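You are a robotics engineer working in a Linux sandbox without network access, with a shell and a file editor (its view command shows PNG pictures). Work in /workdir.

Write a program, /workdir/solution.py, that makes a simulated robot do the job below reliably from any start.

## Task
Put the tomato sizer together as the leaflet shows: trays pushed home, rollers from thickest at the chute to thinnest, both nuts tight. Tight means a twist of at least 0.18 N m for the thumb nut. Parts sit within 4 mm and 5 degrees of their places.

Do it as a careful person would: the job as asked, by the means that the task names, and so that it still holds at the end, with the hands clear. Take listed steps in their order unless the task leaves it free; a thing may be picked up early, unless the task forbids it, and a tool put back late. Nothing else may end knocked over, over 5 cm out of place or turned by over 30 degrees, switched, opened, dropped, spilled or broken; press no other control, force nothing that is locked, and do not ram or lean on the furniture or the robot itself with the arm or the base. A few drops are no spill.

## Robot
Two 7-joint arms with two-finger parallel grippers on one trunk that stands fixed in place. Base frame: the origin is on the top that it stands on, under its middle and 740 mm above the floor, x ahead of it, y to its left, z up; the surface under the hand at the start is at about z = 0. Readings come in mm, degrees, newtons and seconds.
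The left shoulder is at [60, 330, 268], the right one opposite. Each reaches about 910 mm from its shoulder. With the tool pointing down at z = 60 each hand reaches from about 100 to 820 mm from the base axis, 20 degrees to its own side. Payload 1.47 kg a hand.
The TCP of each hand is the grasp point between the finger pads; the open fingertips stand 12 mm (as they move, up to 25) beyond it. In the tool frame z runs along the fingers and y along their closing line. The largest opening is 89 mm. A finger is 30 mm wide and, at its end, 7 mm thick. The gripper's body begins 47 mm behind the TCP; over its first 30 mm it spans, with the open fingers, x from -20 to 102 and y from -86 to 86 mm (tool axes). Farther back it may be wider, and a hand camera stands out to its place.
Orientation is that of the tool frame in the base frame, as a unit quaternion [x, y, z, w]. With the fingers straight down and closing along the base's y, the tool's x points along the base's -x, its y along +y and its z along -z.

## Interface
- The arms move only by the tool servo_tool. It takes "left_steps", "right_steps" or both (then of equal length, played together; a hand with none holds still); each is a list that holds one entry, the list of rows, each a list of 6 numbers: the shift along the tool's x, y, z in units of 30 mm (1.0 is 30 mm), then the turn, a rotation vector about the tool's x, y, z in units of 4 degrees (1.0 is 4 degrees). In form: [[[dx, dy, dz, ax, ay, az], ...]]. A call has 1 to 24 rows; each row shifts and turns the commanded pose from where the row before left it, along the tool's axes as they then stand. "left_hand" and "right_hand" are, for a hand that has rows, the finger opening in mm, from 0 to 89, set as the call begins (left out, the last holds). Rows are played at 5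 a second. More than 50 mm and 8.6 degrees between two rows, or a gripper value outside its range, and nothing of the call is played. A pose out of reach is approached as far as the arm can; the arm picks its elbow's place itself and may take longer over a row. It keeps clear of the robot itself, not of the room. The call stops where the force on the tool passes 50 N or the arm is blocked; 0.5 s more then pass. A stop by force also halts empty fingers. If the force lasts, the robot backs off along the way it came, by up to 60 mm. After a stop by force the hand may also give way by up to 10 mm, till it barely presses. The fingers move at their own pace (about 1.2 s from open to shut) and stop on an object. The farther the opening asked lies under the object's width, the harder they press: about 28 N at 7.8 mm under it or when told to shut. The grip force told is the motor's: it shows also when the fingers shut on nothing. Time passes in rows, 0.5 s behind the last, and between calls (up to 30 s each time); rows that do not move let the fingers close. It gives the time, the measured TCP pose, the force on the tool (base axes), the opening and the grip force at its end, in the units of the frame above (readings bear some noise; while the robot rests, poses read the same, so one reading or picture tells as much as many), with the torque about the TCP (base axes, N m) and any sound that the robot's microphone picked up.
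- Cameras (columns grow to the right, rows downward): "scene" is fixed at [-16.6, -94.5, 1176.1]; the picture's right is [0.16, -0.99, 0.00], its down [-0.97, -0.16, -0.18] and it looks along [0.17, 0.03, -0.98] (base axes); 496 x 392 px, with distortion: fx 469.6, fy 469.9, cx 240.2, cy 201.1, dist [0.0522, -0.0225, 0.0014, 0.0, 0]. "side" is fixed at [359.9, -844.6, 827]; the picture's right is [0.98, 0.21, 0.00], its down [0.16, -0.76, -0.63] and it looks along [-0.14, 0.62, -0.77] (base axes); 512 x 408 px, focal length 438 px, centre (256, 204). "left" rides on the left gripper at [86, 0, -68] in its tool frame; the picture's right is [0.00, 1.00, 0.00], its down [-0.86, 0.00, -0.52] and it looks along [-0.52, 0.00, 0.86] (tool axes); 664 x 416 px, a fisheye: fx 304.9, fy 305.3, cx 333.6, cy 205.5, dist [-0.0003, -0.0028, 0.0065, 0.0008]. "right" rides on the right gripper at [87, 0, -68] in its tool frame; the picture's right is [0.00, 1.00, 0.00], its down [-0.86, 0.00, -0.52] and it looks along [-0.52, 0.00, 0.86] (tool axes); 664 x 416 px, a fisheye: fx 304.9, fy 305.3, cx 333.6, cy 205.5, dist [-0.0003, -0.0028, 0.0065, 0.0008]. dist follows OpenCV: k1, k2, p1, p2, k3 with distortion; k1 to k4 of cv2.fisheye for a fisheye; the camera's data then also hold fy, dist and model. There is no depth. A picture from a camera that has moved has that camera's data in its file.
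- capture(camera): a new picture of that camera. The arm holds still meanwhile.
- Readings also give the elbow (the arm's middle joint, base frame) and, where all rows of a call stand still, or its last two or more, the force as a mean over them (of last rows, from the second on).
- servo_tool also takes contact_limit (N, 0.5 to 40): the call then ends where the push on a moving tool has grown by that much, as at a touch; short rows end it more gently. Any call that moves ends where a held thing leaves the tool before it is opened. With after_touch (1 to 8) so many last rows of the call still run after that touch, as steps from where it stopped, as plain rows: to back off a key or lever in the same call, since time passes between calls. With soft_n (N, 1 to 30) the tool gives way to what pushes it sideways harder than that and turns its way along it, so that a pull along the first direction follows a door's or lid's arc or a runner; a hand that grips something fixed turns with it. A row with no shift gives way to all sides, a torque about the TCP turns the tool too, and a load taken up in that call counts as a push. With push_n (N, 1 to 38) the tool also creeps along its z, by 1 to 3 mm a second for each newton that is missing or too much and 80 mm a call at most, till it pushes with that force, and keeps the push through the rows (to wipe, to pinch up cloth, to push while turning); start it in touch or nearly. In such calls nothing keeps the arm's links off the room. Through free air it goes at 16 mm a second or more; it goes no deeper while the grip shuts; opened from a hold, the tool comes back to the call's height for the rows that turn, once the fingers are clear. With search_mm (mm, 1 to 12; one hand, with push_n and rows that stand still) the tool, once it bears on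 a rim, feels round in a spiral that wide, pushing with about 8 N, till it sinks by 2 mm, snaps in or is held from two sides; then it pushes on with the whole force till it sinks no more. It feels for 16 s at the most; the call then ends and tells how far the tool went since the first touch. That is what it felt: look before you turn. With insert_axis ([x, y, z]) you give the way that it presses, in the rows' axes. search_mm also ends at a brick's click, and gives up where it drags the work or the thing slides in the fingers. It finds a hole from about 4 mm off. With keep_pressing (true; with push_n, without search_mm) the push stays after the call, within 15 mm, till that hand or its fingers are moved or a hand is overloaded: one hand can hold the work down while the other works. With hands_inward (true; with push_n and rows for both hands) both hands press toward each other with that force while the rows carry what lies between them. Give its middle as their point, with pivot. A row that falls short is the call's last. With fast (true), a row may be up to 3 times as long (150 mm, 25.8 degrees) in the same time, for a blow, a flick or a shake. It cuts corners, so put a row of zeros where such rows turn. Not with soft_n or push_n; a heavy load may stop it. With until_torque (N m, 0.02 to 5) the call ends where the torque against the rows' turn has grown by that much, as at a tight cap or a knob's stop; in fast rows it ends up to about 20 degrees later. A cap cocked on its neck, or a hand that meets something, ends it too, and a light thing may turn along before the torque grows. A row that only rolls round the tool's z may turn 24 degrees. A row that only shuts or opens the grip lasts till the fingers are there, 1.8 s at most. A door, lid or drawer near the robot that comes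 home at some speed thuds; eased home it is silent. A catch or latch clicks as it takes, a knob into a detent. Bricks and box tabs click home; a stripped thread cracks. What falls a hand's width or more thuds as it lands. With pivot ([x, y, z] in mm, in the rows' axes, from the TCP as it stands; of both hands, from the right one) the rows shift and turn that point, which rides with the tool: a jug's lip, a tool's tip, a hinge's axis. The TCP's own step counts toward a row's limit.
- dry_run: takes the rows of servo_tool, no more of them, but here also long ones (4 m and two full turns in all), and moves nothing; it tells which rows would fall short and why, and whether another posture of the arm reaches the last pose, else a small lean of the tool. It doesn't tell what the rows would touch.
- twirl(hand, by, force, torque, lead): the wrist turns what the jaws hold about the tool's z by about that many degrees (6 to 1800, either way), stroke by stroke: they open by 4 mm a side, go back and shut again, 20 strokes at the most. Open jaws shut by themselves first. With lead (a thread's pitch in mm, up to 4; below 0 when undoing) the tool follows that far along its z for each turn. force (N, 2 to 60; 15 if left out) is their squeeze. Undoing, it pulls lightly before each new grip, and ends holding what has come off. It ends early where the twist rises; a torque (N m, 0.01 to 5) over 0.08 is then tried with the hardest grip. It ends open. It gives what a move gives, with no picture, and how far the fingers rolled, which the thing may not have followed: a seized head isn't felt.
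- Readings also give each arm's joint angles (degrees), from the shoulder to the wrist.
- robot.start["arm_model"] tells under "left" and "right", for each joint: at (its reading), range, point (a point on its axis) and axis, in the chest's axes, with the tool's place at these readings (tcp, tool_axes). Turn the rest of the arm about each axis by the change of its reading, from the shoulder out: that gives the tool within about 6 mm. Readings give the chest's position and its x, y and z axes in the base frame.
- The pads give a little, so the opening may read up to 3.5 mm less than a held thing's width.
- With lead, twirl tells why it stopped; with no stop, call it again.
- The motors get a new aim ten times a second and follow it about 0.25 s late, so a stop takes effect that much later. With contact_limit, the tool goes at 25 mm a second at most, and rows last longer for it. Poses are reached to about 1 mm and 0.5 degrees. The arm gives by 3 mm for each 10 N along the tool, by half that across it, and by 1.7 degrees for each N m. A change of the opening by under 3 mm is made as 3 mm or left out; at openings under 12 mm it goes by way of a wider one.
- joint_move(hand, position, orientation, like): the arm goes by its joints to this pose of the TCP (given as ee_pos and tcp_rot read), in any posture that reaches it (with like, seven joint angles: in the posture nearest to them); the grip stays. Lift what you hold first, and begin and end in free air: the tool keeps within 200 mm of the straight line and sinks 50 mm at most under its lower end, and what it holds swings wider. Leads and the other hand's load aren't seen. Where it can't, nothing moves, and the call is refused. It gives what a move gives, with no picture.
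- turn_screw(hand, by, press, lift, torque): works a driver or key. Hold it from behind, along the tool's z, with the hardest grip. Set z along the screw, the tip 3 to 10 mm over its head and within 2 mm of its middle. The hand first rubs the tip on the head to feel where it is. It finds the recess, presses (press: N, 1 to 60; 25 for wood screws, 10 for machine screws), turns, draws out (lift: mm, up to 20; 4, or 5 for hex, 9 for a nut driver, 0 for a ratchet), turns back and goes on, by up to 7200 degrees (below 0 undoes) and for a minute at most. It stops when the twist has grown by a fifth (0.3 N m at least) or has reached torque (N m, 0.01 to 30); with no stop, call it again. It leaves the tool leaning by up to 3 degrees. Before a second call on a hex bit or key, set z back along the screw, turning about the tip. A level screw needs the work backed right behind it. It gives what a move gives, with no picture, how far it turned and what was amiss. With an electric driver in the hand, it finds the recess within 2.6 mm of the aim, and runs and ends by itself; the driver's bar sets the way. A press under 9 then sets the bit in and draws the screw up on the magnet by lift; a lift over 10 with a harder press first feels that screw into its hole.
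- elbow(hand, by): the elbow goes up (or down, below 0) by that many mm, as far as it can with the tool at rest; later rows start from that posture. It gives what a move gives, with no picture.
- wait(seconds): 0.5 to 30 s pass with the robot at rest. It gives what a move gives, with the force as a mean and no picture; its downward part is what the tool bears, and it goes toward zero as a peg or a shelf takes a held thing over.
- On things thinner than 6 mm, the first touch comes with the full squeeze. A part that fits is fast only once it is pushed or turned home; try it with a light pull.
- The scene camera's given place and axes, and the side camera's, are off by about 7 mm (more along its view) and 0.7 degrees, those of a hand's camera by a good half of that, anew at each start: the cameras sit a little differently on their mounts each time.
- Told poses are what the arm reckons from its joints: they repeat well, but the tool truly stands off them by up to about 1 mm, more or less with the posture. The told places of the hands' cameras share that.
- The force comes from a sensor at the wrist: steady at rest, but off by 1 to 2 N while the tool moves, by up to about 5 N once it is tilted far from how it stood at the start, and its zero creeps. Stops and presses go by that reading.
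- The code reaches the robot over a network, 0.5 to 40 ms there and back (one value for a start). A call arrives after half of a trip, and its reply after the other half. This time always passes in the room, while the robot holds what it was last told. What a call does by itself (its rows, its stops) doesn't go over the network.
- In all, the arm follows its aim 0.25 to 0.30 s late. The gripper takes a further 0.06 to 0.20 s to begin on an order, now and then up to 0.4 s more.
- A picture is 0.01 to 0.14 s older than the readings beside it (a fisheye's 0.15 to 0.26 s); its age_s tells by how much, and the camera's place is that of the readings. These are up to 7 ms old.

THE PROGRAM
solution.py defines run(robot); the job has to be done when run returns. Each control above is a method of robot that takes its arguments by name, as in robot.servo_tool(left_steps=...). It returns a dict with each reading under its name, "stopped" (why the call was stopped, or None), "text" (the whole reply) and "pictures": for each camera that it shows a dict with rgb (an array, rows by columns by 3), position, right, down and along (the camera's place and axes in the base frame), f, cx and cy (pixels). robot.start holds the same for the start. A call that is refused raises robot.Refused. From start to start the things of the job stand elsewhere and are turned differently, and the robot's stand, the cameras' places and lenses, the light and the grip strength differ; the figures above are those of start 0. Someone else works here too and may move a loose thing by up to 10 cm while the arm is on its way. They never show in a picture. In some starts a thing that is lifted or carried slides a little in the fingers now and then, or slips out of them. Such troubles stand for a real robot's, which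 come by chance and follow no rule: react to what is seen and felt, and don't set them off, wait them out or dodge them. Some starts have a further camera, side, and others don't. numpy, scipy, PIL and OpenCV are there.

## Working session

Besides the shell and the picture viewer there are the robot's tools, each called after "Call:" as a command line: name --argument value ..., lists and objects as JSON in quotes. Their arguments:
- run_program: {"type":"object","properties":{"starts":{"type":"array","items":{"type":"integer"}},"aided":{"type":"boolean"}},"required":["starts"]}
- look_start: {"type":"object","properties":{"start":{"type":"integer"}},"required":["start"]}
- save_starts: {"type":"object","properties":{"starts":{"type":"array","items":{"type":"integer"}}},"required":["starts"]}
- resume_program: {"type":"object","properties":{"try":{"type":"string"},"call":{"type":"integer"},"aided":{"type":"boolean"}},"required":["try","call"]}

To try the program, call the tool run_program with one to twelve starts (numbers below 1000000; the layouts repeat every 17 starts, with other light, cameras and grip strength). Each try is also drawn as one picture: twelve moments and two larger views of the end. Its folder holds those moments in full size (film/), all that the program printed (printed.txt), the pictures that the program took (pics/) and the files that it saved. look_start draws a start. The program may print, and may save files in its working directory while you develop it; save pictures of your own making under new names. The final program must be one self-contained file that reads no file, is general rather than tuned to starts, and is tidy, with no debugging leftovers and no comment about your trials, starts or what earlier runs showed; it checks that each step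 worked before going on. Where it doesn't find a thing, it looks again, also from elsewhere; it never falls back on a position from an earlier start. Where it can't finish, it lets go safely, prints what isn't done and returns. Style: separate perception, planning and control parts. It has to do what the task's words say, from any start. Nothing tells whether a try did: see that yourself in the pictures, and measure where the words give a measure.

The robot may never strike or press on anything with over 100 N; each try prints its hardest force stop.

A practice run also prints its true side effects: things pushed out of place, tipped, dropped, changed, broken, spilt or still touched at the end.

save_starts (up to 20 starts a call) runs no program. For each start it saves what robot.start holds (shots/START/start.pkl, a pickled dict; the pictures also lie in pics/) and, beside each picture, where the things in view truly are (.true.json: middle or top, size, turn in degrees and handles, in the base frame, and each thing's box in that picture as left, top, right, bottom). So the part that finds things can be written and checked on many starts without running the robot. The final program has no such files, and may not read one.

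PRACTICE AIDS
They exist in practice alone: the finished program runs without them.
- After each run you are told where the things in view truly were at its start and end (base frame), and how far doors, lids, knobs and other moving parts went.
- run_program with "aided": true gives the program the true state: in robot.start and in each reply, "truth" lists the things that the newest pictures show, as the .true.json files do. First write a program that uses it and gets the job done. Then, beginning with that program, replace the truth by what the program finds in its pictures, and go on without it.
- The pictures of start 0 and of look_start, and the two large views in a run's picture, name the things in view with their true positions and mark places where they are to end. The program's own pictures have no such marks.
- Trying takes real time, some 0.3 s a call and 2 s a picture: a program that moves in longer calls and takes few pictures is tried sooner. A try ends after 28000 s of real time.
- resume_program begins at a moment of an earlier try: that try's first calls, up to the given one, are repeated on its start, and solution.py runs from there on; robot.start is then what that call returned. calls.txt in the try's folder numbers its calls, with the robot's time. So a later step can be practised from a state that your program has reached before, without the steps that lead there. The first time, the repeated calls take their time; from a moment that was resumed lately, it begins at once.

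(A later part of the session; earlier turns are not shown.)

Call:
run_program --starts '[11,28,14,1,4]' --aided true

```text
start 11: the program ran to its end; ended at 988 s after 377 calls; force stops 0; side effects: none; picture: runs/019_start11/film.png
truly, at the start (base frame, mm): catch tray middle [219.0, -307.0, 17.0], turned 46.0 degrees; catch tray middle [211.0, -471.0, 17.0], turned 62.0 degrees; catch tray middle [85.0, -104.0, 17.0], turned -103.0 degrees; thickest roller middle [176.0, 121.0, 30.0], turned -109.0 degrees; thick roller middle [215.0, 231.0, 30.0], turned -109.0 degrees; thin roller middle [157.0, 66.0, 30.0], turned -109.0 degrees; thinnest roller middle [195.0, 176.0, 30.0], turned -109.0 degrees; keeper bar middle [382.0, -380.0, 6.0], turned -104.0 degrees; keeper bar middle [471.0, -368.0, 6.0], turned 86.0 degrees; thumb nut middle [368.0, 318.0, 9.0], turned 98.0 degrees; thumb nut middle [406.0, 226.0, 9.0], turned -90.0 degrees; leaflet middle [546.0, 11.0, 133.0], turned -92.0 degrees; roller rack middle [186.0, 148.0, 17.0], turned -109.0 degrees
truly, at the end (base frame, mm): catch tray middle [327.0, 3.0, 21.0], turned -89.0 degrees; catch tray middle [327.0, -56.0, 21.0], turned -90.0 degrees; catch tray middle [327.0, -113.0, 21.0], turned -90.0 degrees; thickest roller middle [350.0, 29.0, 70.0], turned -90.0 degrees; thick roller middle [350.0, -27.0, 70.0], turned -90.0 degrees; thin roller middle [349.0, -84.0, 70.0], turned -90.0 degrees; thinnest roller middle [350.0, -140.0, 70.0], turned -90.0 degrees; keeper bar middle [402.0, -55.0, 84.0], turned 90.0 degrees; keeper bar middle [298.0, -55.0, 84.0], turned 90.0 degrees; thumb nut middle [402.0, -55.0, 99.0], turned -5.0 degrees; thumb nut middle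 [298.0, -55.0, 99.0], turned 171.0 degrees; guide roller middle [215.0, 560.0, 25.0], turned -90.0 degrees; guide roller middle [215.0, 490.0, 25.0], turned -90.0 degrees; retaining cap middle [295.0, 560.0, 8.0], turned -90.0 degrees; retaining cap middle [295.0, 490.0, 8.0], turned -90.0 degrees; peel plate middle [375.0, 525.0, 36.0], turned -90.0 degrees
Trying again: the part slipped out of the left hand.
Trying again: the part slipped out of the left hand.
The sizer is put together.

start 28: the program ran to its end; ended at 2470 s after 1157 calls; force stops 0; side effects: none; picture: runs/019_start28/film.png
truly, at the start (base frame, mm): catch tray middle [219.0, -307.0, 17.0], turned 46.0 degrees; catch tray middle [211.0, -471.0, 17.0], turned 62.0 degrees; catch tray middle [85.0, -104.0, 17.0], turned -103.0 degrees; thickest roller middle [176.0, 121.0, 30.0], turned -109.0 degrees; thick roller middle [215.0, 231.0, 30.0], turned -109.0 degrees; thin roller middle [157.0, 66.0, 30.0], turned -109.0 degrees; thinnest roller middle [195.0, 176.0, 30.0], turned -109.0 degrees; keeper bar middle [382.0, -380.0, 6.0], turned -104.0 degrees; keeper bar middle [471.0, -368.0, 6.0], turned 86.0 degrees; thumb nut middle [368.0, 318.0, 9.0], turned 98.0 degrees; thumb nut middle [406.0, 226.0, 9.0], turned -90.0 degrees; leaflet middle [546.0, 11.0, 133.0], turned -92.0 degrees; roller rack middle [186.0, 148.0, 17.0], turned -109.0 degrees
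truly, at the end (base frame, mm): catch tray middle [327.0, 3.0, 21.0], turned -89.0 degrees; catch tray middle [327.0, -55.0, 21.0], turned -90.0 degrees; catch tray middle [327.0, -112.0, 21.0], turned -90.0 degrees; thickest roller middle [350.0, 29.0, 70.0], turned -90.0 degrees; thick roller middle [350.0, -27.0, 70.0], turned -90.0 degrees; thin roller middle [350.0, -84.0, 70.0], turned -90.0 degrees; thinnest roller middle [349.0, -139.0, 70.0], turned -90.0 degrees; keeper bar middle [298.0, -56.0, 84.0], turned -90.0 degrees; keeper bar middle [402.0, -56.0, 84.0], turned 90.0 degrees; thumb nut middle [298.0, -55.0, 99.0], turned 65.0 degrees; thumb nut middle [402.0, -55.0, 99.0], turned -103.0 degrees; guide roller middle [215.0, 560.0, 25.0], turned -90.0 degrees; guide roller middle [215.0, 490.0, 25.0], turned -90.0 degrees; retaining cap middle [295.0, 560.0, 8.0], turned -90.0 degrees; retaining cap middle [295.0, 490.0, 8.0], turned -90.0 degrees; peel plate middle [375.0, 525.0, 36.0], turned -90.0 degrees
Trying again: the fingers met something above the green tray.
Trying again: the fingers met something above the green tray.
Trying again: the fingers met something above the green tray.
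The back keeper bar is out of its place.
Trying again: the keeper bar is caught on something.
Trying again: the keeper bar is caught on something.
The back keeper bar is out of its place.
Trying again: the keeper bar is caught on something.
Trying again: the keeper bar is caught on something.
Trying again: the keeper bar is caught on something.
Trying again: the keeper bar is caught on something.
Trying again: the keeper bar is caught on something.
The back keeper bar is out of its place.
Trying again: the keeper bar is caught on something.
Trying again: the keeper bar is caught on something.
Trying again: the keeper bar is caught on something.
Trying again: the keeper bar is caught on something.
Trying again: the keeper bar is caught on something.
Trying again: the keeper bar is caught on something.
Trying again: the keeper bar is caught on something.
Trying again: the left arm didn't get through: it fell short.
Trying again: the keeper bar is caught on something.
The sizer is put together.

start 14: the program ran to its end; ended at 916 s after 474 calls; force stops 1, the hardest at 50 N; side effects: none; picture: runs/019_start14/film.png
truly, at the start (base frame, mm): catch tray middle [187.0, -518.0, 17.0], turned -95.0 degrees; catch tray middle [237.0, -699.0, 17.0], turned 57.0 degrees; catch tray middle [219.0, -309.0, 17.0], turned -164.0 degrees; thickest roller middle [182.0, -89.0, 30.0], turned -97.0 degrees; thick roller middle [197.0, 26.0, 30.0], turned -97.0 degrees; thin roller middle [175.0, -146.0, 30.0], turned -97.0 degrees; thinnest roller middle [189.0, -31.0, 30.0], turned -97.0 degrees; keeper bar middle [400.0, -572.0, 6.0], turned -90.0 degrees; keeper bar middle [588.0, -604.0, 6.0], turned -145.0 degrees; thumb nut middle [481.0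, 55.0, 9.0], turned 147.0 degrees; thumb nut middle [350.0, 91.0, 9.0], turned 14.0 degrees; leaflet middle [621.0, -260.0, 133.0], turned -89.0 degrees; roller rack middle [186.0, -61.0, 17.0], turned -97.0 degrees
truly, at the end (base frame, mm): catch tray middle [377.0, -196.0, 21.0], turned -90.0 degrees; catch tray middle [377.0, -255.0, 21.0], turned -91.0 degrees; catch tray middle [377.0, -313.0, 21.0], turned -91.0 degrees; thickest roller middle [400.0, -171.0, 70.0], turned -90.0 degrees; thick roller middle [399.0, -227.0, 70.0], turned -90.0 degrees; thin roller middle [400.0, -283.0, 70.0], turned -90.0 degrees; thinnest roller middle [399.0, -338.0, 70.0], turned -90.0 degrees; keeper bar middle [453.0, -254.0, 84.0], turned 90.0 degrees; keeper bar middle [521.0, -574.0, 6.0], turned 0.0 degrees; thumb nut middle [481.0, 55.0, 9.0], turned 147.0 degrees; thumb nut middle [350.0, 91.0, 9.0], turned 14.0 degrees; hub flange middle [280.0, 775.0, 25.0], turned -90.0 degrees; guide roller middle [265.0, 360.0, 25.0], turned -90.0 degrees; cover flange middle [420.0, 775.0, 9.0], turned -90.0 degrees
Trying again: the tray doesn't go into its bay.
Trying again: the right arm didn't get through: it fell short.
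Trying again: the right arm didn't get through: stopped in row 16 (right hand): the force on the tool passed its limit at 50 N (the readings are from 
Trying again: the part slipped out of the right hand.
Trying again: the part slipped out of the right hand.
Trying again: the part slipped out of the right hand.
Giving up: no hand can take the keeper bar.
Not done: front keeper bar, back thumb nut, front thumb nut.

start 1: the program ran to its end; ended at 947 s after 359 calls; force stops 0; side effects: none; picture: runs/019_start1/film.png
truly, at the start (base frame, mm): catch tray middle [297.0, -609.0, 17.0], turned -89.0 degrees; catch tray middle [238.0, -776.0, 17.0], turned 154.0 degrees; catch tray middle [203.0, -415.0, 17.0], turned 134.0 degrees; thickest roller middle [229.0, -51.0, 30.0], turned -50.0 degrees; thick roller middle [155.0, 38.0, 30.0], turned -50.0 degrees; thin roller middle [266.0, -96.0, 30.0], turned -50.0 degrees; thinnest roller middle [192.0, -7.0, 30.0], turned -50.0 degrees; keeper bar middle [417.0, -622.0, 6.0], turned -98.0 degrees; keeper bar middle [480.0, -620.0, 6.0], turned 94.0 degrees; thumb nut middle [439.0, -84.0, 9.0], turned -82.0 degrees; thumb nut middle [643.0, -34.0, 9.0], turned 125.0 degrees; peel plate middle [425.0, 225.0, 36.0], turned -90.0 degrees; retaining cap middle [345.0, 190.0, 8.0], turned -90.0 degrees; plate stand middle [425.0, 225.0, 8.0], turned -90.0 degrees; roller rack middle [211.0, -30.0, 17.0], turned -50.0 degrees; guide roller middle [265.0, 190.0, 25.0], turned -90.0 degrees
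truly, at the end (base frame, mm): catch tray middle [377.0, -298.0, 21.0], turned -90.0 degrees; catch tray middle [377.0, -355.0, 21.0], turned -90.0 degrees; catch tray middle [377.0, -413.0, 21.0], turned -90.0 degrees; thickest roller middle [399.0, -271.0, 70.0], turned -90.0 degrees; thick roller middle [401.0, -326.0, 70.0], turned -90.0 degrees; thin roller middle [400.0, -383.0, 70.0], turned -90.0 degrees; thinnest roller middle [400.0, -439.0, 70.0], turned -90.0 degrees; keeper bar middle [347.0, -355.0, 84.0], turned 90.0 degrees; keeper bar middle [452.0, -355.0, 84.0], turned -90.0 degrees; thumb nut middle [452.0, -355.0, 99.0], turned -123.0 degrees; thumb nut middle [348.0, -355.0, 99.0], turned 111.0 degrees; hub flange middle [280.0, 675.0, 25.0], turned -90.0 degrees; basil label roll middle [275.0, 790.0, 23.0], turned -90.0 degrees; cover flange middle [420.0, 675.0, 9.0], turned -90.0 degrees
Trying again: the fingers met something above the green tray.
The sizer is put together.

start 4: the program ran to its end; ended at 972 s after 399 calls; force stops 0; side effects: none; picture: runs/019_start4/film.png
truly, at the start (base frame, mm): catch tray middle [220.0, -467.0, 17.0], turned 63.0 degrees; catch tray middle [292.0, -624.0, 17.0], turned -40.0 degrees; catch tray middle [252.0, -316.0, 17.0], turned 53.0 degrees; thickest roller middle [186.0, 98.0, 30.0], turned -106.0 degrees; thick roller middle [217.0, 209.0, 30.0], turned -106.0 degrees; thin roller middle [170.0, 42.0, 30.0], turned -106.0 degrees; thinnest roller middle [201.0, 153.0, 30.0], turned -106.0 degrees; keeper bar middle [420.0, -456.0, 6.0], turned -85.0 degrees; keeper bar middle [614.0, -536.0, 6.0], turned -133.0 degrees; thumb nut middle [422.0, 74.0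, 9.0], turned 35.0 degrees; thumb nut middle [323.0, 175.0, 9.0], turned -98.0 degrees; leaflet middle [621.0, -173.0, 133.0], turned -87.0 degrees; roller rack middle [193.0, 125.0, 17.0], turned -106.0 degrees
truly, at the end (base frame, mm): catch tray middle [377.0, -97.0, 21.0], turned -90.0 degrees; catch tray middle [377.0, -156.0, 21.0], turned -90.0 degrees; catch tray middle [377.0, -213.0, 21.0], turned -90.0 degrees; thickest roller middle [400.0, -71.0, 70.0], turned -90.0 degrees; thick roller middle [400.0, -126.0, 70.0], turned -90.0 degrees; thin roller middle [399.0, -182.0, 70.0], turned -90.0 degrees; thinnest roller middle [400.0, -239.0, 70.0], turned 90.0 degrees; keeper bar middle [452.0, -155.0, 84.0], turned 90.0 degrees; keeper bar middle [348.0, -155.0, 84.0], turned -90.0 degrees; thumb nut middle [348.0, -155.0, 99.0], turned 177.0 degrees; thumb nut middle [452.0, -155.0, 99.0], turned -17.0 degrees; guide roller middle [265.0, 460.0, 25.0], turned -90.0 degrees; hub flange middle [280.0, 875.0, 25.0], turned -90.0 degrees; guide roller middle [265.0, 390.0, 25.0], turned -90.0 degrees; retaining cap middle [345.0, 460.0, 8.0], turned -90.0 degrees
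The sizer is put together.
```

```bash
cd /workdir && ls runs/019_start28 && grep -v '  try' runs/019_start28/dbg.txt | cut -c1-200 | head -150
```

```text
calls.txt
dbg.txt
film
film.png
log.pkl
pics
printed.txt
solution.py
calibrate left 3 [349.9 -55.4   0.8   0.    0.    0.1] 0.94 #26
calibrate right 3 [348.8 -55.2   0.1   0.    0.    0.1] 0.93 #42
known 10 True 4 #59
lead red tray [  90.4 -101.3    0. ] #59
PLAN yellow tray right 121.4 #66
  refit yellow tray [-0.6  1.4  0.   0.   0.  -0.6] 0.96 1.0 #68
  hold [-0.9 -0.1  0.9 -0.  -0.  -0.1] 0.78 1.0 #73
  hold [ 0.6  0.1  0.7  0.  -1.1  0. ] 0.89 0.62 #80
  tray height 0.9 #83
  push try right 26 [ 305.   64.   39. -244.   -0.   12.] True #89
  push -2.0 [-8.  -0.7  2.7] None #94
  confirm yellow tray [ 1.1 -0.3  0.9 -0.  -0.   0. ] 1.5 1.0 0.7 #98
PLAN red tray right 189.1 #100
  refit red tray [ 0.1  0.1  0.   0.   0.  -0.3] 0.96 1.0 #102
  hold [-0.4  0.  -0.6  0.  -0.   0.1] 0.84 0.88 #107
  hold [-0.1 -0.  -0.1  0.   0.   0. ] 0.94 1.0 #113
  tray height 0.4 #116
  push try right 26 [ 256.   58.   43. -238.   -0.   -0.] True #122
  push -1.4 [-2.3 -0.5  0.4] stopped in row 10 (right hand): touch #126
  confirm red tray [ 0.6  0.9  1.2 -0.1 -0.  -0.1] 1.6 1.0 0.7 #130
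PLAN green tray right 250.8 #132
  refit green tray [-0.9  0.8  0.   0.   0.  -0.3] 0.85 1.0 #134
Trying again: the fingers met something above the green tray. #136
lead green tray [ 208.2 -296.5    0. ] #139
  locate green tray 3 4522 [ 208.2 -296.6   17. ] 0 0.0 0.79 0.68 1.0 [(np.float64(1.15), 0), (np.float64(0.99), 2), (np.float64(0.95), 0), (np.float64(0.87), 177)] #154
PLAN green tray right 306.1 #156
  refit green tray [-0.1 -0.2 -0.   0.   0.  -0.2] 0.88 1.0 #158
Trying again: the fingers met something above the green tray. #160
lead green tray [ 208.4 -296.6    0. ] #163
  locate green tray 3 4573 [ 208.3 -296.5   17. ] 0 0.0 0.79 0.65 1.0 [(np.float64(1.13), 0), (np.float64(1.0), 2), (np.float64(0.94), 0), (np.float64(0.88), 177)] #178
PLAN green tray right 362.9 #180
  refit green tray [-0.2  0.1 -0.   0.   0.  -0.2] 0.85 1.0 #182
Trying again: the fingers met something above the green tray. #184
lead green tray [ 208.4 -296.7    0. ] #187
  locate green tray 3 4565 [ 208.4 -296.7   17. ] 0 0.0 0.8 0.67 1.0 [(np.float64(1.15), 0), (np.float64(1.05), 3), (np.float64(0.93), 0), (np.float64(0.92), 178)] #202
PLAN green tray right 425.3 #205
  refit green tray [ 0.3  0.  -0.  -0.   0.  -0. ] 0.9 1.0 #207
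  hold [ 1.   0.  -1.   0.  -0.  -0.1] 0.89 0.79 #212
  hold [ 0.4 -0.  -0.3 -0.  -0.1  0. ] 0.96 0.52 #219
  tray height -0.0 #222
  push try right 0 [ 332.   69.   39. -249.   -0.   12.] True #228
  push -1.5 [-9.7 -0.8  2.7] None #232
  confirm green tray [-0.4  0.8 -1.2  0.8 -0.1  0.9] 1.8 0.93 0.71 #236
PLAN thickest roller left 491.1 #241
  refit thickest roller [-0.4 -1.5  0.   0.   0.  -0.2] 0.88 1.0 #243
  hold [-0.8 -0.   0.2 -0.   0.5 -0. ] 0.85 0.5 #251
  lay 0.4 [ 0.3  0.3 -0.7] #254
  confirm thickest roller [ 0.9 -0.3 -0.  -0.  -0.1 -0.1] 1.0 1.0 1.0 #259
PLAN thick roller left 520.1 #261
  refit thick roller [ 0.  -0.1  0.   0.   0.   0.1] 0.98 1.0 #263
  hold [ 0.8 -0.1 -0.4  0.   0.6  0. ] 1.0 0.5 #271
  lay 1.2 [ 0.3 -0.7 -0.1] #274
  confirm thick roller [ 1.5  0.8  0.6 -0.  -0.4  0.1] 2.0 0.98 1.0 #279
PLAN thin roller left 548.3 #281
  refit thin roller [ 0.5 -2.1  0.   0.   0.   0.1] 0.86 1.0 #283
  hold [ 0.4 -0.1 -1.2  0.   0.7  0. ] 1.0 0.5 #291
  lay 0.7 [0.1 0.4 1.1] #294
  confirm thin roller [ 1.1 -0.2  1.4 -0.  -0.3 -0.1] 1.9 1.0 1.0 #299
PLAN thinnest roller left 577.9 #301
  refit thinnest roller [-0.  -0.8  0.   0.   0.  -0. ] 0.87 1.0 #303
  hold [ 0.5 -0.1  0.4 -0.   1.2 -0.1] 1.0 0.5 #311
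  lay 0.9 [0.4 0.7 1.4] #314
  confirm thinnest roller [ 0.3  0.3  0.8  0.  -0.2 -0.3] 0.9 1.0 1.0 #319
PLAN back keeper bar right 622.6 #324
  refit keeper bar [ 0.4  1.3  0.   0.   0.  -0. ] 1.0 0.89 #326
  hold [ 1. -0.  0. -0. -0. -0.] 1.0 1.0 #331
  hold [ 0.  -0.1  0.1  0.   0.1  0. ] 0.97 1.0 #337
  lay 8.1 [-0.6  0.9 -1.1] #340
  feel [-0.6 -0.1 -1.8] None #341
  confirm back keeper bar [-4.   0.9  1.   0.  -0.6 -0.3] 4.7 1.0 0.88 #346
PLAN front keeper bar right 670.3 #348
  refit keeper bar [0.8 0.5 0.  0.  0.  0. ] 1.0 0.89 #350
  hold [ 1.2 -0.1  0.5 -0.   0.  -0.1] 1.0 1.0 #355
  hold [0.  0.  0.1 0.  0.5 0.1] 1.0 1.0 #361
  lay -0.0 [-1.3 -0.2  0.6] #364
  confirm front keeper bar [-4.  -0.2  1.1  0.  -1.3 -0.2] 5.7 0.98 0.9 #369
PLAN back thumb nut left 713.6 #374
  refit thumb nut [0.6 0.5 0.  0.  0.  0. ] 1.0 1.0 #376
  hold [ 0.3 -0.1  0.8  0.   0.  -0. ] 0.96 1.0 #381
  hold [ 0. -0.  0.  0. -0.  0.] 0.86 1.0 #387
  nut touch 5.4 [0.7 0.2 0.5] [-0.7 -0.1] #390
  nut start 4.8 4.8 [2.9 1.8 1.2] stopped in row 2 (left hand): touch #392
  twirl [ 0.3 -0.5  1.9] 1020.0 None #394
  twirl [ 0.4  0.5 -0.6] 1920.0 None #395
  twirl [ 0.3  0.3 -0.7] 2028.0 the twist at the wrist rose to the torque asked for #396
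  confirm back thumb nut [ 0.2 -0.2  0.  -0.2  0.   0. ] 0.3 0.88 1.0 #401
PLAN front thumb nut left 898.8 #403
  refit thumb nut [ 0.6 -0.   0.   0.   0.   0. ] 1.0 1.0 #405
  hold [-1.4 -0.1  0.5  0.  -0.   0. ] 0.93 1.0 #410
  hold [-0. -0. -0.  0.  0. -0.] 0.97 1.0 #416
  nut touch 5.5 [1.1 0.3 1.3] [-0.4  0.3] #419
  nut start 4.9 4.9 [-0.8 -1.6  0.8] stopped in row 3 (left hand): touch #421
  twirl [-1.7  0.3  2.7] 1010.0 None #423
  twirl [-1.6  0.5  0.4] 1910.0 None #424
  twirl [-1.6  0.   0.5] 2019.0 the twist at the wrist rose to the torque asked for #425
  confirm front thumb nut [-0.1  0.3 -0.4 -0.2  0.   0. ] 0.6 0.73 1.0 #430
  review green tray [-0.4 -1.   1.2 -0.2  0.6  0.8] 2.5 0.69 1.0 #447
  review yellow tray [-1.  -0.7 -0.4  0.4  1.3 -1. ] 2.5 0.8 1.0 #447
  review red tray [-1.   1.3  0.1  1.1  1.2 -0.7] 2.1 0.81 1.0 #447
  review thickest roller [-1.  -1.   1.5  0.1  0.9  0.2] 2.7 0.85 1.0 #447
  review thick roller [-1.3  0.3  1.5 -0.2  0.7  0.1] 2.4 0.88 1.0 #447
  review thin roller [-1.3 -0.2  1.7  0.2  0.9  0.1] 2.7 0.87 1.0 #447
  review thinnest roller [-1.6  0.7  1.6  0.   0.4 -0.3] 2.6 0.87 1.0 #447
  review back keeper bar [-0.6 -1.2 -2.6  0.5  1.  -0.8] 5.7 0.94 1.0 #447
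The back keeper bar is out of its place. #447
  review front keeper bar [-1.3 -0.7 -0.8 -0.7  0.2 -0.2] 2.1 0.94 1.0 #447
lead keeper bar [400.8 -55.1   0. ] #447
  locate keeper bar 3 1400 [400.1 -56.   84.8] 5 77.8 0.95 0.51 1.0 [(np.float64(1.15), 6), (np.float64(1.15), 5), (np.float64(0.86), 55), (np.float64(0.66), 80)] #462
PLAN aside right 1145.2 #465
  refit keeper bar [ 0.1 -0.8 -0.1  0.  -0.   0.2] 0.93 0.77 #467
Trying again: the keeper bar is caught on something. #474
  review green tray [-0.8 -0.7  1.4 -0.2  0.5  1. ] 2.6 0.73 1.0 #491
  review yellow tray [-0.9 -0.7 -0.2  0.3  1.2 -1. ] 2.2 0.77 1.0 #491
  review red tray [-1.   1.2  0.2  0.9  0.9 -0.7] 2.0 0.82 1.0 #491
  review thickest roller [-1.2 -1.   1.7  0.2  0.8  0.2] 2.8 0.86 1.0 #491
  review thick roller [-1.2  0.4  1.4 -0.2  0.9  0.1] 2.4 0.93 1.0 #491
  review thin roller [-1.6 -0.2  1.7  0.1  0.8  0.1] 2.8 0.91 1.0 #491
  review thinnest roller [-1.9  0.8  1.7  0.1  0.3 -0.4] 2.9 0.87 1.0 #491
  review back keeper bar [-0.5 -0.8 -2.3  0.2  1.1 -1. ] 5.6 0.93 1.0 #491
  review front keeper bar [-0.8 -0.6 -0.8 -0.9  0.4 -0.3] 2.2 0.96 1.0 #491
lead keeper bar [399.3 -56.1   0. ] #491
  locate keeper bar 3 694 [399.6 -55.6  84.8] 5 77.9 0.96 0.42 1.0 [(np.float64(1.13), 5), (np.float64(1.12), 5), (np.float64(0.8), 56), (np.float64(0.66), 78)] #506
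PLAN aside right 1208.8 #508
  refit keeper bar [-1.5 -0.7  0.1  0.  -0.  -0.1] 0.86 1.0 #510
Trying again: the keeper bar is caught on something. #517
  review green tray [-0.9 -0.4  1.3 -0.2  0.4  1.3] 2.4 0.77 1.0 #535
  review yellow tray [-0.9 -0.3 -0.2  0.7  1.1 -0.9] 1.9 0.78 1.0 #535
  review red tray [-0.9  1.5 -0.1  0.8  1.1 -0.4] 1.9 0.83 1.0 #535
  review thickest roller [-1.2 -0.8  1.6  0.2  0.9  0.3] 2.8 0.9 1.0 #535
  review thick roller [-1.3  0.5  1.4 -0.2  0.7  0.3] 2.3 0.94 1.0 #535
  review thin roller [-1.6 -0.1  1.6  0.1  0.7  0.1] 2.7 0.94 1.0 #535
  review thinnest roller [-1.8  0.8  1.6  0.   0.3 -0.2] 2.7 0.91 1.0 #535
  review back keeper bar [-0.3 -0.4 -1.6  0.3  0.8 -0.7] 4.0 0.94 1.0 #535
  review front keeper bar [-0.9 -0.5 -0.2 -1.   0.5 -0.2] 1.6 0.96 1.0 #535
  review back thumb nut [-0.3  0.4  0.6 -0.1  0.2 -0. ] 0.9 1.0 1.0 #535
  review front thumb nut [-0.3 -0.   1.  -0.3 -0.4  0. ] 1.1 0.67 1.0 #535
  review green tray [-0.7 -0.2  1.2 -0.1  0.4  1.3] 2.1 0.77 1.0 #550
  review yellow tray [-1.   0.1 -0.7  0.9  1.2 -0.9] 2.2 0.81 1.0 #550
  review red tray [-0.9  1.5 -0.4  0.9  0.9 -0.5] 1.9 0.83 1.0 #550
  review thickest roller [-0.9 -0.6  1.1  0.1  0.8  0.3] 2.1 0.86 1.0 #550
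  review thick roller [-1.1  0.6  0.9 -0.2  0.8  0.3] 1.9 0.92 1.0 #550
  review thin roller [-1.4 -0.1  1.1  0.1  0.8  0.1] 2.2 0.9 1.0 #550
  review thinnest roller [-1.7  0.8  1.1 -0.1  0.3 -0.3] 2.4 0.89 1.0 #550
  review back keeper bar [-0.3 -0.8 -2.2  0.4  0.9 -0.8] 4.9 0.94 1.0 #550
The back keeper bar is out of its place. #550
  review front keeper bar [-0.6 -0.6 -0.7 -0.8  0.5 -0.2] 2.2 0.96 1.0 #550
lead keeper bar [400.8 -55.1   0. ] #550
  locate keeper bar 3 1341 [399.6 -55.   85. ] 5 77.6 0.93 0.58 1.0 [(np.float64(1.16), 5), (np.float64(0.82), 56), (np.float64(0.68), 76)] #565
PLAN aside left 1318.0 #570
  refit keeper bar [ 3.1  1.6  0.1 -0.   0.  -0.1] 0.87 1.0 #572
```

```bash
cd /workdir && cut -c1-220 runs/019_start14/dbg.txt | awk '/  try/{n++; if(n>6) next} !/  try/{n=0} {print}' | head -170
```

```text
calibrate right 3 [ 399.9 -255.2    0.3    0.     0.     0. ] 0.91 #24
calibrate left 2 [ 400.3 -254.8   -0.2    0.     0.     0.1] 0.89 #38
known 11 True 4 #58
  try right green tray [ 224.  -57.   37. -129.    0.  -10.] [ 238.   31.   53. -205.   -0.  -10.] 68.0 True True #59
PLAN green tray right 115.8 #61
  refit green tray [-0.1  0.3  0.   0.   0.   0. ] 0.85 1.0 #63
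  hold [-0.8 -0.1 -0.1  0.   0.   0.1] 0.63 0.69 #68
  hold [-0.2 -0.1  0.3  0.   0.2  0. ] 0.96 0.7 #74
  tray height -0.5 #77
  push try right 26 [ 230.   35.   43. -215.   -0.   -0.] True #83
  push -0.4 [-1.7  0.3 -0.5] stopped in row 11 (right hand): touch #87
  confirm green tray [-0.4  1.2 -0.1 -0.1  0.2 -0.1] 1.3 1.0 0.65 #91
  try right yellow tray [ 405.  -65.   38. -148.    0.   -0.] [229.  22.  54. -31.  -0.  -0.] 68.0 True True #92
PLAN yellow tray right 198.5 #94
  refit yellow tray [ 0.3  1.   0.   0.   0.  -0.3] 0.97 1.0 #96
  hold [ 0.6  0.   0.1 -0.  -0.   0. ] 0.93 0.76 #101
  hold [ 0.1  0.  -0.  -0.  -0.2 -0.1] 0.97 0.69 #108
  tray height -0.7 #111
  tray blocked [20.8  8.5  0.4  0.1  0.1  8.8] [-1.3 -0.4  0. ] #113
  tray blocked [27.   9.9  0.7 -0.   0.2  9.1] [ 0.5 -6.9  3.7] #116
  tray blocked [49.4 13.1  1.4 -0.2  0.8  8.6] [-0.9 -1.9  3.3] #119
  tray blocked [33.  10.6  0.6 -0.1  0.7  8.7] [-0.5 -2.2  0.8] #122
  tray blocked [34.2 11.   0.5 -0.4 -0.8  9.1] [-2.5 -1.6  4.7] #125
Trying again: the tray doesn't go into its bay. #126
Trying again: the right arm didn't get through: it fell short. #130
Trying again: the right arm didn't get through: stopped in row 16 (right hand): the force on the tool passed its limit at 50 N (the readings are from after the stop); the commanded pose is now the measured one. #133
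Trying again: the part slipped out of the right hand. #136
  LOST at [-155.  -304.5  105. ] from [-159.2 -280.3   92.3] #136
  TRUTH yellow tray [([-23, 59, 21], 0), ([-130, -355, 17], 0), ([-181, -54, 17], 0)] #142
lead yellow tray [ 239.6 -552.9    0. ] #142
  locate yellow tray 3 4926 [ 264.8 -597.4   17. ] 0 0.0 0.96 0.92 1.0 [(np.float64(1.41), 0), (np.float64(1.32), 1), (np.float64(1.17), 0), (np.float64(1.08), 1)] #157
  try right yellow tray [ 347.  -53.   38. -192.   -0.   -0.] [229.  22.  54. -31.  -0.  -0.] 68.0 True True #158
PLAN yellow tray right 323.9 #159
  refit yellow tray [-0.3  0.3  0.   0.   0.  -0. ] 1.0 1.0 #161
  hold [ 0.2  0.1  0.6 -0.   0.   0. ] 0.9 1.0 #166
  hold [ 0.1  0.1  0.1  0.  -0.3 -0. ] 0.97 0.43 #173
  tray height -0.5 #176
  push try right 0 [ 212.   27.   42. -207.   -0.   -0.] True #182
  push -0.2 [-1.6  0.6  0.4] stopped in row 11 (right hand): touch #187
  confirm yellow tray [-0.2  0.3  0.6 -0.  -0.3 -0.4] 0.9 0.81 0.68 #191
  try right aside red tray [ 161.    6.   34. -260.   -0.  -32.] [ 267.  -50.   74. -130.    0.  -32.] 68.0 True True #192
PLAN aside right 400.5 #193
  refit red tray [0.2 0.2 0.  0.  0.  0. ] 1.0 0.78 #195
  try right red tray [ 262.  -52.   37. -128.    0.  -10.] [ 204.    5.   53. -185.   -0.  -10.] 68.0 True True #205
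PLAN red tray right 427.4 #206
  refit red tray [ 1.5  0.8 -0.   0.   0.  -0.1] 0.94 1.0 #208
  hold [-0.6 -0.1  0.1 -0.  -0.  -0. ] 0.85 0.54 #213
  hold [-0.2 -0.  -0.1  0.  -0.4  0. ] 1.0 0.92 #219
  tray height -1.3 #222
  push try right 26 [ 189.    5.   43. -185.   -0.   -0.] True #228
  push try right 26 [ 194.    5.   46. -185.   -0.  -12.] False #232
  push try right 0 [ 188.   -2.   42. -178.   -0.   -0.] False #233
  push try right 0 [ 193.   -2.   45. -178.   -0.  -12.] False #234
  push try right 0 [ 192.   12.   42. -192.   -0.   -0.] False #235
  push try right 0 [ 197.   12.   45. -192.   -0.  -12.] False #236
  push try left 26 [ 672.  -73.   46. -253.   -0.  -12.] False #238
  push try left 26 [672. -73.  46. -73.   0.  12.] False #239
  push try left 26 [ 670.  -74.   43. -254.   -0.   -0.] False #240
  push try left 26 [670. -74.  43. -74.  -0.  -0.] False #241
  push try left 26 [673. -73.  47. -73.   0.  22.] False #242
  push try left 0 [ 694.  -74.   45. -254.   -0.  -12.] False #243
  push try left 0 [694. -74.  45. -74.   0.  12.] False #244
  push try left 0 [ 692.  -74.   42. -254.   -0.   -0.] False #245
  push try left 0 [692. -74.  42. -74.  -0.  -0.] False #246
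  push try left 0 [ 650.  -73.   45. -253.   -0.  -12.] False #247
  push try left 0 [650. -73.  45. -73.   0.  12.] False #248
  push try left 0 [ 648.  -73.   42. -253.   -0.   -0.] True #249
  push -0.2 [-5.7 -0.1  1.5] None #255
  confirm red tray [-0.2  0.1  0.8 -0.8 -0.7 -0.2] 1.4 1.0 0.76 #259
  try right thickest roller [ 270.   63.   44. -251.    0.   -0.] [ 375.   25.  118. -205.   -0.   -0.] 49.0 True True #263
PLAN thickest roller right 525.4 #265
  refit thickest roller [-0.7 -0.6  0.   0.   0.  -0. ] 0.97 1.0 #267
Trying again: the part slipped out of the right hand. #273
  LOST at [-111.3  156.5  189.6] from [-218.   166.8   30.2] #273
  TRUTH thickest roller [([-128, 158, 37], 30)] #280
lead thickest roller [288.5 -98.6   0. ] #280
  locate thickest roller 3 2875 [271.3 -97.2  37.3] 29 -0.7 0.97 0.5 1.0 [(np.float64(1.17), 29)] #295
  try right aside thickest roller [314.  48.  51. -48.  -0.  -0.] [ 278.  -48.   72. -132.   -0.  -29.] 58.0 True True #296
PLAN aside right 582.5 #298
  refit thickest roller [-0.5  0.6  0.3  0.1  0.   0.2] 0.99 1.0 #300
lead thickest roller [ 241.  -535.2    0. ] #310
  locate thickest roller 3 2167 [ 241.8 -534.7   20. ] 0 0.0 0.91 0.5 1.0 [(np.float64(1.19), 0), (np.float64(1.16), 0)] #326
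  try right thickest roller [ 274.  -48.   34. -311.    0.   -0.] [ 375.   25.  118. -205.    0.   -0.] 58.0 True True #327
PLAN thickest roller right 641.1 #328
  refit thickest roller [-0.6 -0.2  0.   0.   0.   0.1] 0.91 1.0 #330
  hold [-0.  -0.   0.  -0.   0.1  0.3] 0.91 0.5 #339
  lay -0.3 [-0.4  0.8  0.9] #342
  confirm thickest roller [ 0.9 -0.   0.5  0.  -0.1  0.1] 1.0 0.92 1.0 #347
  try right thick roller [ 382.   69.   44. -257.   -0.   -0.] [ 355.   17.  119. -197.   -0.   -0.] 52.0 True True #348
PLAN thick roller right 676.9 #349
  refit thick roller [-0.8  0.1  0.   0.   0.   0.2] 0.99 1.0 #351
  hold [ 0.4 -0.1 -0.4  0.   1.2  0.1] 1.0 0.5 #359
  lay 0.9 [ 0.6  0.1 -0.3] #362
  confirm thick roller [ 1.4 -0.   1.5  0.  -0.3 -0. ] 2.2 0.91 1.0 #367
  try right thin roller [ 219.   57.   44. -244.   -0.  -14.] [ 349.    8.  118. -188.   -0.  -14.] 46.0 True True #368
PLAN thin roller right 706.7 #369
  refit thin roller [ 0.2 -0.4  0.   0.   0.  -0.1] 0.98 1.0 #371
  hold [ 1.7 -0.  -0.7  0.   0.6  0. ] 1.0 0.5 #379
  lay 0.7 [-1.1  0.2  0.7] #382
  confirm thin roller [ 2.6  0.1  1.5  0.  -0.5 -0. ] 3.2 0.94 1.0 #387
  try right thinnest roller [ 326.   67.   45. -254.   -0.   -0.] [ 340.   -2.  119. -178.   -0.   -0.] 40.0 True True #388
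PLAN thinnest roller right 737.2 #389
  refit thinnest roller [-0.3 -0.7  0.   0.   0.   0.1] 0.86 1.0 #391
  hold [ 0.6 -0.1 -0.8  0.   1.2  0. ] 1.0 0.5 #399
  lay 0.8 [-0.3 -0.5  1.4] #402
  confirm thinnest roller [ 0.2  0.9  0.7 -0.1 -0.5  0. ] 1.4 0.91 1.0 #407
  try right back keeper bar [ 417.  -36.   29. -235.   -0.   -0.] [ 399.   11.  134. -101.   -0.   -0.] 34.0 True True #408
PLAN back keeper bar right 768.2 #409
  refit keeper bar [ 0.1 -0.3  0.   0.   0.   0. ] 1.0 0.87 #411
  hold [ 0.6  0.  -0.6 -0.   0.  -0. ] 1.0 1.0 #416
  hold [-0.  -0.1  4.1 -0.   0.5  0. ] 1.0 0.71 #423
  lay -0.3 [-0.6  0.3  1. ] #426
  confirm back keeper bar [ 0.5 -0.2  2.   0.  -0.4 -0. ] 2.9 1.0 0.87 #431
  try right front keeper bar [ 596.  -27.   29. -118.   -0.   -0.] [ 297.   15.  134. -105.   -0.   -0.] 34.0 True True #432
PLAN front keeper bar right 804.9 #433
  refit keeper bar [-0.9  0.6  0.   0.   0.   0.1] 1.0 0.87 #435
  hold [ 0.7 -0.   0.3  0.   0.   0.1] 1.0 1.0 #440
Trying again: the part slipped out of the right hand. #444
  LOST at [ 162.4 -244.4  323.8] from [ 186.7 -350.3    0.2] #444
  TRUTH keeper bar [([53, 1, 84], 0), ([179, -286, 8], 1)] #449
lead keeper bar [ 563.8 -498.4    0. ] #449
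  locate keeper bar 3 1708 [ 580.  -540.2    9.3] 3 1.1 0.93 0.61 1.0 [(np.float64(1.18), 3), (np.float64(1.08), 0), (np.float64(1.07), 0), (np.float64(0.85), 64)] #464
  try right aside keeper bar [ 562.  -22.   32. -295.    3.   -0.] [ 522.  -28.   69. -152.    0.    1.] 34.0 True True #465
PLAN aside right 856.3 #466
  refit keeper bar [ 1.8  0.1  0.   0.   0.  -0.1] 1.0 0.85 #468
lead keeper bar [ 521.1 -574.5    0. ] #478
  locate keeper bar 3 1499 [ 520.7 -574.1    7.3] 18 -1.2 0.83 0.57 1.0 [(np.float64(1.06), 18), (np.float64(0.97), 90), (np.float64(0.97), 0), (np.float64(0.85), 56)] #494
Giving up: no hand can take the keeper bar. #494
Not done: front keeper bar, back thumb nut, front thumb nut. #495
```

```bash
cd /workdir/dev && cat h.py | head -80; python h.py calls 019_start28 130 140; grep -n 'try right green' ../runs/019_start28/dbg.txt; grep -n -B3 'met some' ../runs/019_start1/dbg.txt; grep -A3 'try right green' ../runs/019_start1/dbg.txt
```

```text
from t import *
KINDS={k.name:k for k in TRAYS+ROLLERS+[BAR,NUT]}
def load(run):
    r=glob.glob(f'/workdir/runs/{run}');return pickle.load(open(r[0]+'/log.pkl','rb'))
def shots(run):
    L=load(run);last=L[0][2];mounts={}
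    for n,kw,r in L:
        if n=='note' and 'mount' in r: mounts[r['side']]=r['mount']
    for i,(n,kw,r) in enumerate(L):
        if n=='capture':
            c=kw['camera']
            def make(c=c,r=r,last=last,i=i):
                p=full(r['pictures'][c]);v=View(p,toolof(last,c),last[c+'_finger_gap'],mounts.get(c,HAND_CAMERA)) if c in('left','right') else View(p)
                v.side=c;v.truth=r.get('truth');v.n=i;return v
            nxt=L[i+1] if i+1<len(L) else (None,None,None)
            yield i,c,last,make,(nxt[1],nxt[2]) if nxt[0]=='note' else (None,None),r.get('truth')
        elif n!='note' and 'left_ee_pos' in r: last=r
def pic(run,n):
    c=[s for s in shots(run) if s[0]<=n];return c[-1][3]()
def calls(run,a,b):
    L=load(run)
    for i in range(a,min(b,len(L))):
        n,kw,r=L[i]
        if n in('note','capture'): print(i,n,kw);continue
        h='left' if any(k.startswith('left') for k in kw) or kw.get('hand')=='left' else 'right'
        o={k:v for k,v in kw.items() if 'steps' not in k};ex=[l[:260] for l in r.get('text','').split('\n') if not l.startswith(('time','left_','right_','chest','left joints','right joints'))]
        print(i,n,len(kw.get(h+'_steps',[[]])[0]),o,*([r['time'],r[h+'_ee_pos'],r[h+'_contact_force'],r[h+'_finger_gap'],np.round(r[h+'_joint angles']).astype(int)] if 'time' in r and n!='dry_run' else []),ex)
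if __name__=='__main__':
    if sys.argv[1]=='calls': calls(sys.argv[2],int(sys.argv[3]),int(sys.argv[4]))
    if sys.argv[1]=='pics':
        ims=[]
        for a in sys.argv[2:]:
            if '_' in a: run=a;continue
            v=pic(run,int(a));im=np.ascontiguousarray(bgr(v)[::-1,::-1] if v.tool is not None else bgr(v));cv2.putText(im,f'{run} {v.n}',(5,400),0,.6,(0,255,255),2);ims.append(im)
        mont(ims,3 if len(ims)>4 else 2,'v/m1.png',.8 if len(ims)>4 else 1)
    if sys.argv[1]=='crops':
        ims=[];w=int(sys.argv[2])
        for a in sys.argv[3:]:
            if '_' in a: run=a;continue
            v=pic(run,int(a));im=bgr(v);c=v.project(apply(v.tool,[0,0,17 if v.gap<60 else 85])[None])[0].astype(int)
            im=cv2.copyMakeBorder(im,w,w,w,w,0)[c[1]:c[1]+2*w,c[0]:c[0]+2*w][::-1,::-1];im=cv2.resize(im,(300,300),interpolation=cv2.INTER_CUBIC);cv2.putText(im,f'{run[4:]} {v.n}',(5,290),0,.5,(0,255,255),1);ims.append(im)
        mont(ims,6,'v/m1.png')
130 dry_run 23 {} ['every row is in reach']
131 servo_tool 13 {'right_hand': 89.0} 250.8 [209.7, -298.6, 106.5] [-0.2, 0.0, 0.7] 88.8 [  1 -62   1 180   9  69  41] []
132 wait 0 {'seconds': 0.5} 251.9 [209.7, -298.7, 106.5] [0.0, 0.3, 0.8] 88.8 [  1 -62   1 180   9  69  41] []
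133 capture {'camera': 'right'}
134 servo_tool 4 {'right_hand': 68.0} 253.4 [211.1, -299.0, 94.6] [0.1, 0.1, 0.8] 68.1 [ -5 -60  10 181  17  67  36] []
135 servo_tool 17 {'contact_limit': 6} 254.6 [211.3, -299.0, 87.4] [-0.1, 0.1, 0.8] 68.1 [-14 -61  24 181  29  68  27] ["right hand out of reach, approached as far as the arm can: row 3 (row 3: the arm would meet the robot's body; short by 3.0 mm and 0.0 degrees)"]
136 servo_tool 1 {'right_hand': 76.1} 255.5 [211.3, -299.0, 87.4] [-0.2, 0.2, 0.7] 75.8 [-14 -61  24 181  29  68  27] []
137 servo_tool 5 {} 257.1 [210.1, -299.1, 170.2] [-0.1, 0.2, 0.6] 75.8 [-18 -68  17 170  21  86  28] []
138 servo_tool 1 {'right_hand': 89.0} 258.2 [210.1, -299.0, 170.1] [-0.1, 0.1, 0.7] 88.8 [-18 -68  17 170  21  86  28] []
139 dry_run 24 {} ['every row is in reach']
23:  try right green tray [ 154.   12.   37. -236.    0.  -10.] [362.  63.  53. -53.   0. -10.] 68.0 True True #131
29:  try right green tray [ 154.   11.   37. -235.   -0.  -10.] [362.  63.  53. -53.  -0. -10.] 68.0 True True #155
35:  try right green tray [ 154.   12.   37. -235.   -0.  -10.] [362.  63.  53. -53.  -0. -10.] 68.0 True True #179
41:  try right green tray [154.  11.  37. -55.  -0.  10.] [ 362.   63.   53. -233.   -0.   10.] 68.0 True True #203
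4-  try right green tray [ 362.  -50.   37. -128.   -0.  -10.] [ 205.    9.   53. -189.    0.  -10.] 68.0 True True #52
5-PLAN green tray right 106.6 #54
6-  refit green tray [1.6 0.4 0.  0.  0.  0.2] 0.88 1.0 #56
7:Trying again: the fingers met something above the green tray. #58
  try right green tray [ 362.  -50.   37. -128.   -0.  -10.] [ 205.    9.   53. -189.    0.  -10.] 68.0 True True #52
PLAN green tray right 106.6 #54
  refit green tray [1.6 0.4 0.  0.  0.  0.2] 0.88 1.0 #56
Trying again: the fingers met something above the green tray. #58
--
  try right green tray [ 347.  -41.   38. -138.    0.   -0.] [ 201.    9.   54. -189.    0.   -0.] 68.0 True True #78
PLAN green tray right 148.5 #79
  refit green tray [ 0.5  0.5 -0.  -0.  -0.  -0.1] 0.89 1.0 #81
  hold [ 0.7 -0.2  0.1 -0.  -0.  -0.2] 0.72 0.82 #86
```

```bash
cd /workdir/dev && python h.py calls 019_start14 106 137
```

```text
106 wait 0 {'seconds': 0.5} 222.2 [272.5, -243.5, 54.7] [-0.4, 0.2, -0.4] 50.0 [  22  -29    0  177    0   32 -149] []
107 capture {'camera': 'right'}
108 note hold
109 servo_tool 1 {} 223.1 [272.5, -243.5, 54.6] [-0.4, 0.2, -0.4] 50.0 [  22  -29    0  177    0   32 -149] []
110 servo_tool 9 {'contact_limit': 3.0} 225.5 [273.0, -243.4, 41.2] [-0.5, 0.1, 0.6] 50.0 [  22  -24    0  177    0   27 -149] ["stopped in row 9 (right hand): the force on the tool changed by as much as was asked; the commanded pose now lies on the row's line, as far along as the tool got"]
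111 servo_tool 1 {} 227.0 [272.7, -242.9, 41.6] [-1.3, 0.0, 3.2] 50.0 [  22  -24    0  177    0   28 -149] []
112 servo_tool 7 {'contact_limit': 9} 229.3 [293.8, -246.9, 41.6] [-1.3, -0.4, 0.0] 50.0 [  21  -19   -2  173   -1   27 -151] ["stopped in row 7 (right hand): the force on the tool changed by as much as was asked; the commanded pose now lies on the row's line, as far along as the tool got"]
113 servo_tool 6 {} 231.0 [273.0, -242.8, 40.9] [0.0, -2.8, 2.0] 50.0 [  22  -24    0  177    0   27 -148] []
114 servo_tool 1 {} 231.8 [272.8, -242.4, 40.8] [-0.1, -5.5, 3.6] 50.0 [  22  -24    0  177    0   27 -148] []
115 servo_tool 7 {'contact_limit': 9} 233.7 [287.6, -245.5, 41.3] [0.5, -6.9, 3.7] 50.0 [  22  -20   -2  174   -1   27 -150] ["stopped in row 7 (right hand): the force on the tool changed by as much as was asked; the commanded pose now lies on the row's line, as far along as the tool got"]
116 servo_tool 4 {} 235.0 [283.1, -243.9, 42.1] [26.5, -30.4, -4.3] 50.5 [  22  -23    0  176   -1   25 -148] []
117 servo_tool 3 {} 236.2 [262.7, -240.6, 40.8] [-0.5, -1.9, 4.2] 50.0 [  24  -26   -1  178    1   29 -149] []
118 servo_tool 9 {'contact_limit': 9} 237.4 [265.2, -242.3, 40.7] [-0.9, -1.9, 3.3] 50.0 [  24  -25   -1  178    0   28 -149] ["stopped in row 3 (right hand): the force on the tool changed by as much as was asked; the commanded pose now lies on the row's line, as far along as the tool got"]
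119 servo_tool 2 {} 238.3 [272.8, -243.5, 40.9] [-1.3, 0.3, 2.5] 50.0 [  23  -24   -2  177    0   28 -150] []
120 servo_tool 1 {} 239.0 [272.6, -243.1, 41.2] [-1.0, -1.5, -0.6] 50.0 [  23  -24   -2  176    0   28 -149] []
121 servo_tool 7 {'contact_limit': 9} 240.5 [281.6, -244.8, 41.4] [-0.5, -2.2, 0.8] 50.0 [  22  -22   -2  175   -1   28 -150] ["stopped in row 4 (right hand): the force on the tool changed by as much as was asked; the commanded pose now lies on the row's line, as far along as the tool got"]
122 servo_tool 3 {} 241.8 [272.7, -242.8, 42.3] [-0.8, -1.2, -0.2] 50.0 [  23  -25   -1  177   -1   28 -148] []
123 servo_tool 1 {} 242.5 [272.0, -242.9, 41.1] [-1.9, -2.0, 3.9] 50.0 [  23  -25   -1  177   -1   27 -148] []
124 servo_tool 7 {'contact_limit': 9} 243.9 [280.4, -244.4, 41.5] [-2.5, -1.6, 4.7] 50.0 [  22  -23   -2  176   -1   26 -149] ["stopped in row 4 (right hand): the force on the tool changed by as much as was asked; the commanded pose now lies on the row's line, as far along as the tool got"]
125 servo_tool 3 {} 245.0 [280.2, -243.6, 41.6] [16.8, -14.3, -1.3] 50.0 [  22  -23   -1  176   -2   26 -148] []
126 servo_tool 2 {} 245.9 [269.5, -243.2, 74.3] [-3.6, -1.0, -7.2] 50.0 [  24  -33   -2  174   -1   41 -148] []
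127 dry_run 24 {} ['every row is in reach']
128 servo_tool 24 {} 252.8 [313.4, -453.6, 179.7] [0.0, 0.4, -0.4] 50.0 [-21 -37  -5 158  -2  58 -75] []
129 servo_tool 11 {} 255.6 [253.1, -538.8, 90.0] [-4.7, 0.9, 25.6] 50.0 [-41 -22  -8 164  -4  38 -45] []
130 servo_tool 2 {} 256.5 [250.8, -534.9, 117.1] [-0.5, -0.2, -0.2] 50.0 [-41 -29  -7 163  -4  45 -44] []
131 dry_run 17 {} ['every row is in reach']
132 servo_tool 16 {} 260.9 [241.3, -544.6, 89.7] [-1.2, 0.5, 2.5] 50.0 [-59 -24  10 165   7  38  35] ['stops so far: 1, the hardest at 50 N', 'stopped in row 16 (right hand): the force on the tool passed its limit at 50 N (the readings are from after the stop); the commanded pose is now the measured one']
133 servo_tool 2 {} 261.9 [241.7, -544.8, 129.7] [-0.1, -0.2, -0.8] 50.0 [-58 -31   9 162   6  48  35] ['stops so far: 1, the hardest at 50 N']
134 dry_run 17 {} ['every row is in reach']
135 servo_tool 16 {} 264.4 [246.1, -559.6, 104.8] [-0.3, 0.0, -0.2] 20.8 [-51 -23   0 162   0  41  -4] ['stops so far: 1, the hardest at 50 N', 'stopped in row 8 (right hand): the held thing left the tool; the commanded pose is now the measured one']
136 servo_tool 1 {'right_hand': 28.8} 265.8 [246.0, -559.4, 104.6] [-0.2, 0.1, 0.0] 28.5 [-51 -23   0 162   0  41  -4] ['stops so far: 1, the hardest at 50 N']
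```

```bash
cd /workdir/dev && python h.py calls 019_start1 52 60; cat t15.py; cd .. && python dev/h.py pics 019_start14 90 107 186 190
```

```text
52 servo_tool 24 {'right_hand': 89.0} 105.8 [291.3, -610.4, 107.7] [0.7, -0.8, -0.3] 88.9 [-57  -4  10 142  -9  49 -42] []
53 servo_tool 1 {'right_hand': 89.0} 106.6 [291.0, -609.9, 107.1] [0.7, -0.4, -0.7] 88.9 [-57  -4  10 142  -9  49 -42] []
54 wait 0 {'seconds': 0.5} 107.6 [291.0, -609.9, 107.2] [0.7, -0.5, -0.7] 88.9 [-57  -4  10 142  -9  49 -42] []
55 capture {'camera': 'right'}
56 servo_tool 5 {'right_hand': 68.0} 109.4 [292.9, -608.5, 95.9] [0.2, -0.5, -0.2] 68.0 [-56  -3  10 143  -9  47 -41] []
57 servo_tool 17 {'contact_limit': 6} 112.9 [293.5, -609.4, 53.1] [0.0, -0.3, 1.6] 68.0 [-56   4   9 144 -12  40 -38] ["stopped in row 15 (right hand): the force on the tool changed by as much as was asked; the commanded pose now lies on the row's line, as far along as the tool got"]
58 servo_tool 1 {'right_hand': 76.0} 114.1 [292.7, -608.4, 53.0] [0.4, -0.4, -0.4] 75.9 [-56   4   9 145 -13  39 -38] []
59 servo_tool 6 {} 115.9 [292.4, -607.2, 170.2] [-0.1, -0.5, -0.5] 75.9 [-54 -12   8 138  -6  60 -44] []
from fake import *
for run in ('015_start11','015_start14'):
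  for dy in (3,0,-3):
    job=scene_of(run);S=job.scene;PL=job.planner
    D=shift(y=dy);S.rack=D@S.rack
    for t in S.loose:
        if t.kind.family=='roller': t.pose=D@t.pose
    for k in TRAYS[1:]: S.forget(S.known(k)[0])
    for seat in SEATS[1:3]: S.fitted[seat]=Thing(seat.kind,S.sizer@seat.home)
    t0=time.time();p=next(PL.to_seats(job.arms,SEATS[:1]),None)
    if not p: print(run,dy,None,round(time.time()-t0,1));continue
    S.forget(p.grasp.thing);q=next(PL.pushes(job.arms,Thing(TRAYS[0],p.way[-1]),SEATS[0]),None)
    print(run,dy,round(time.time()-t0,1),'skew',six_of(inverse(S.sizer)@p.way[0])[5].round(),'left',apply(inverse(S.sizer@SEATS[0].home),p.way[-1][:3,3]).round(),'room',np.sort(PL.room_to_place(p))[:3].round(1),six_of(p.grasp.hand@DOWN).round(),q and (q[0].side,q[1],six_of(inverse(S.sizer)@q[2][1]@DOWN).round()))
```

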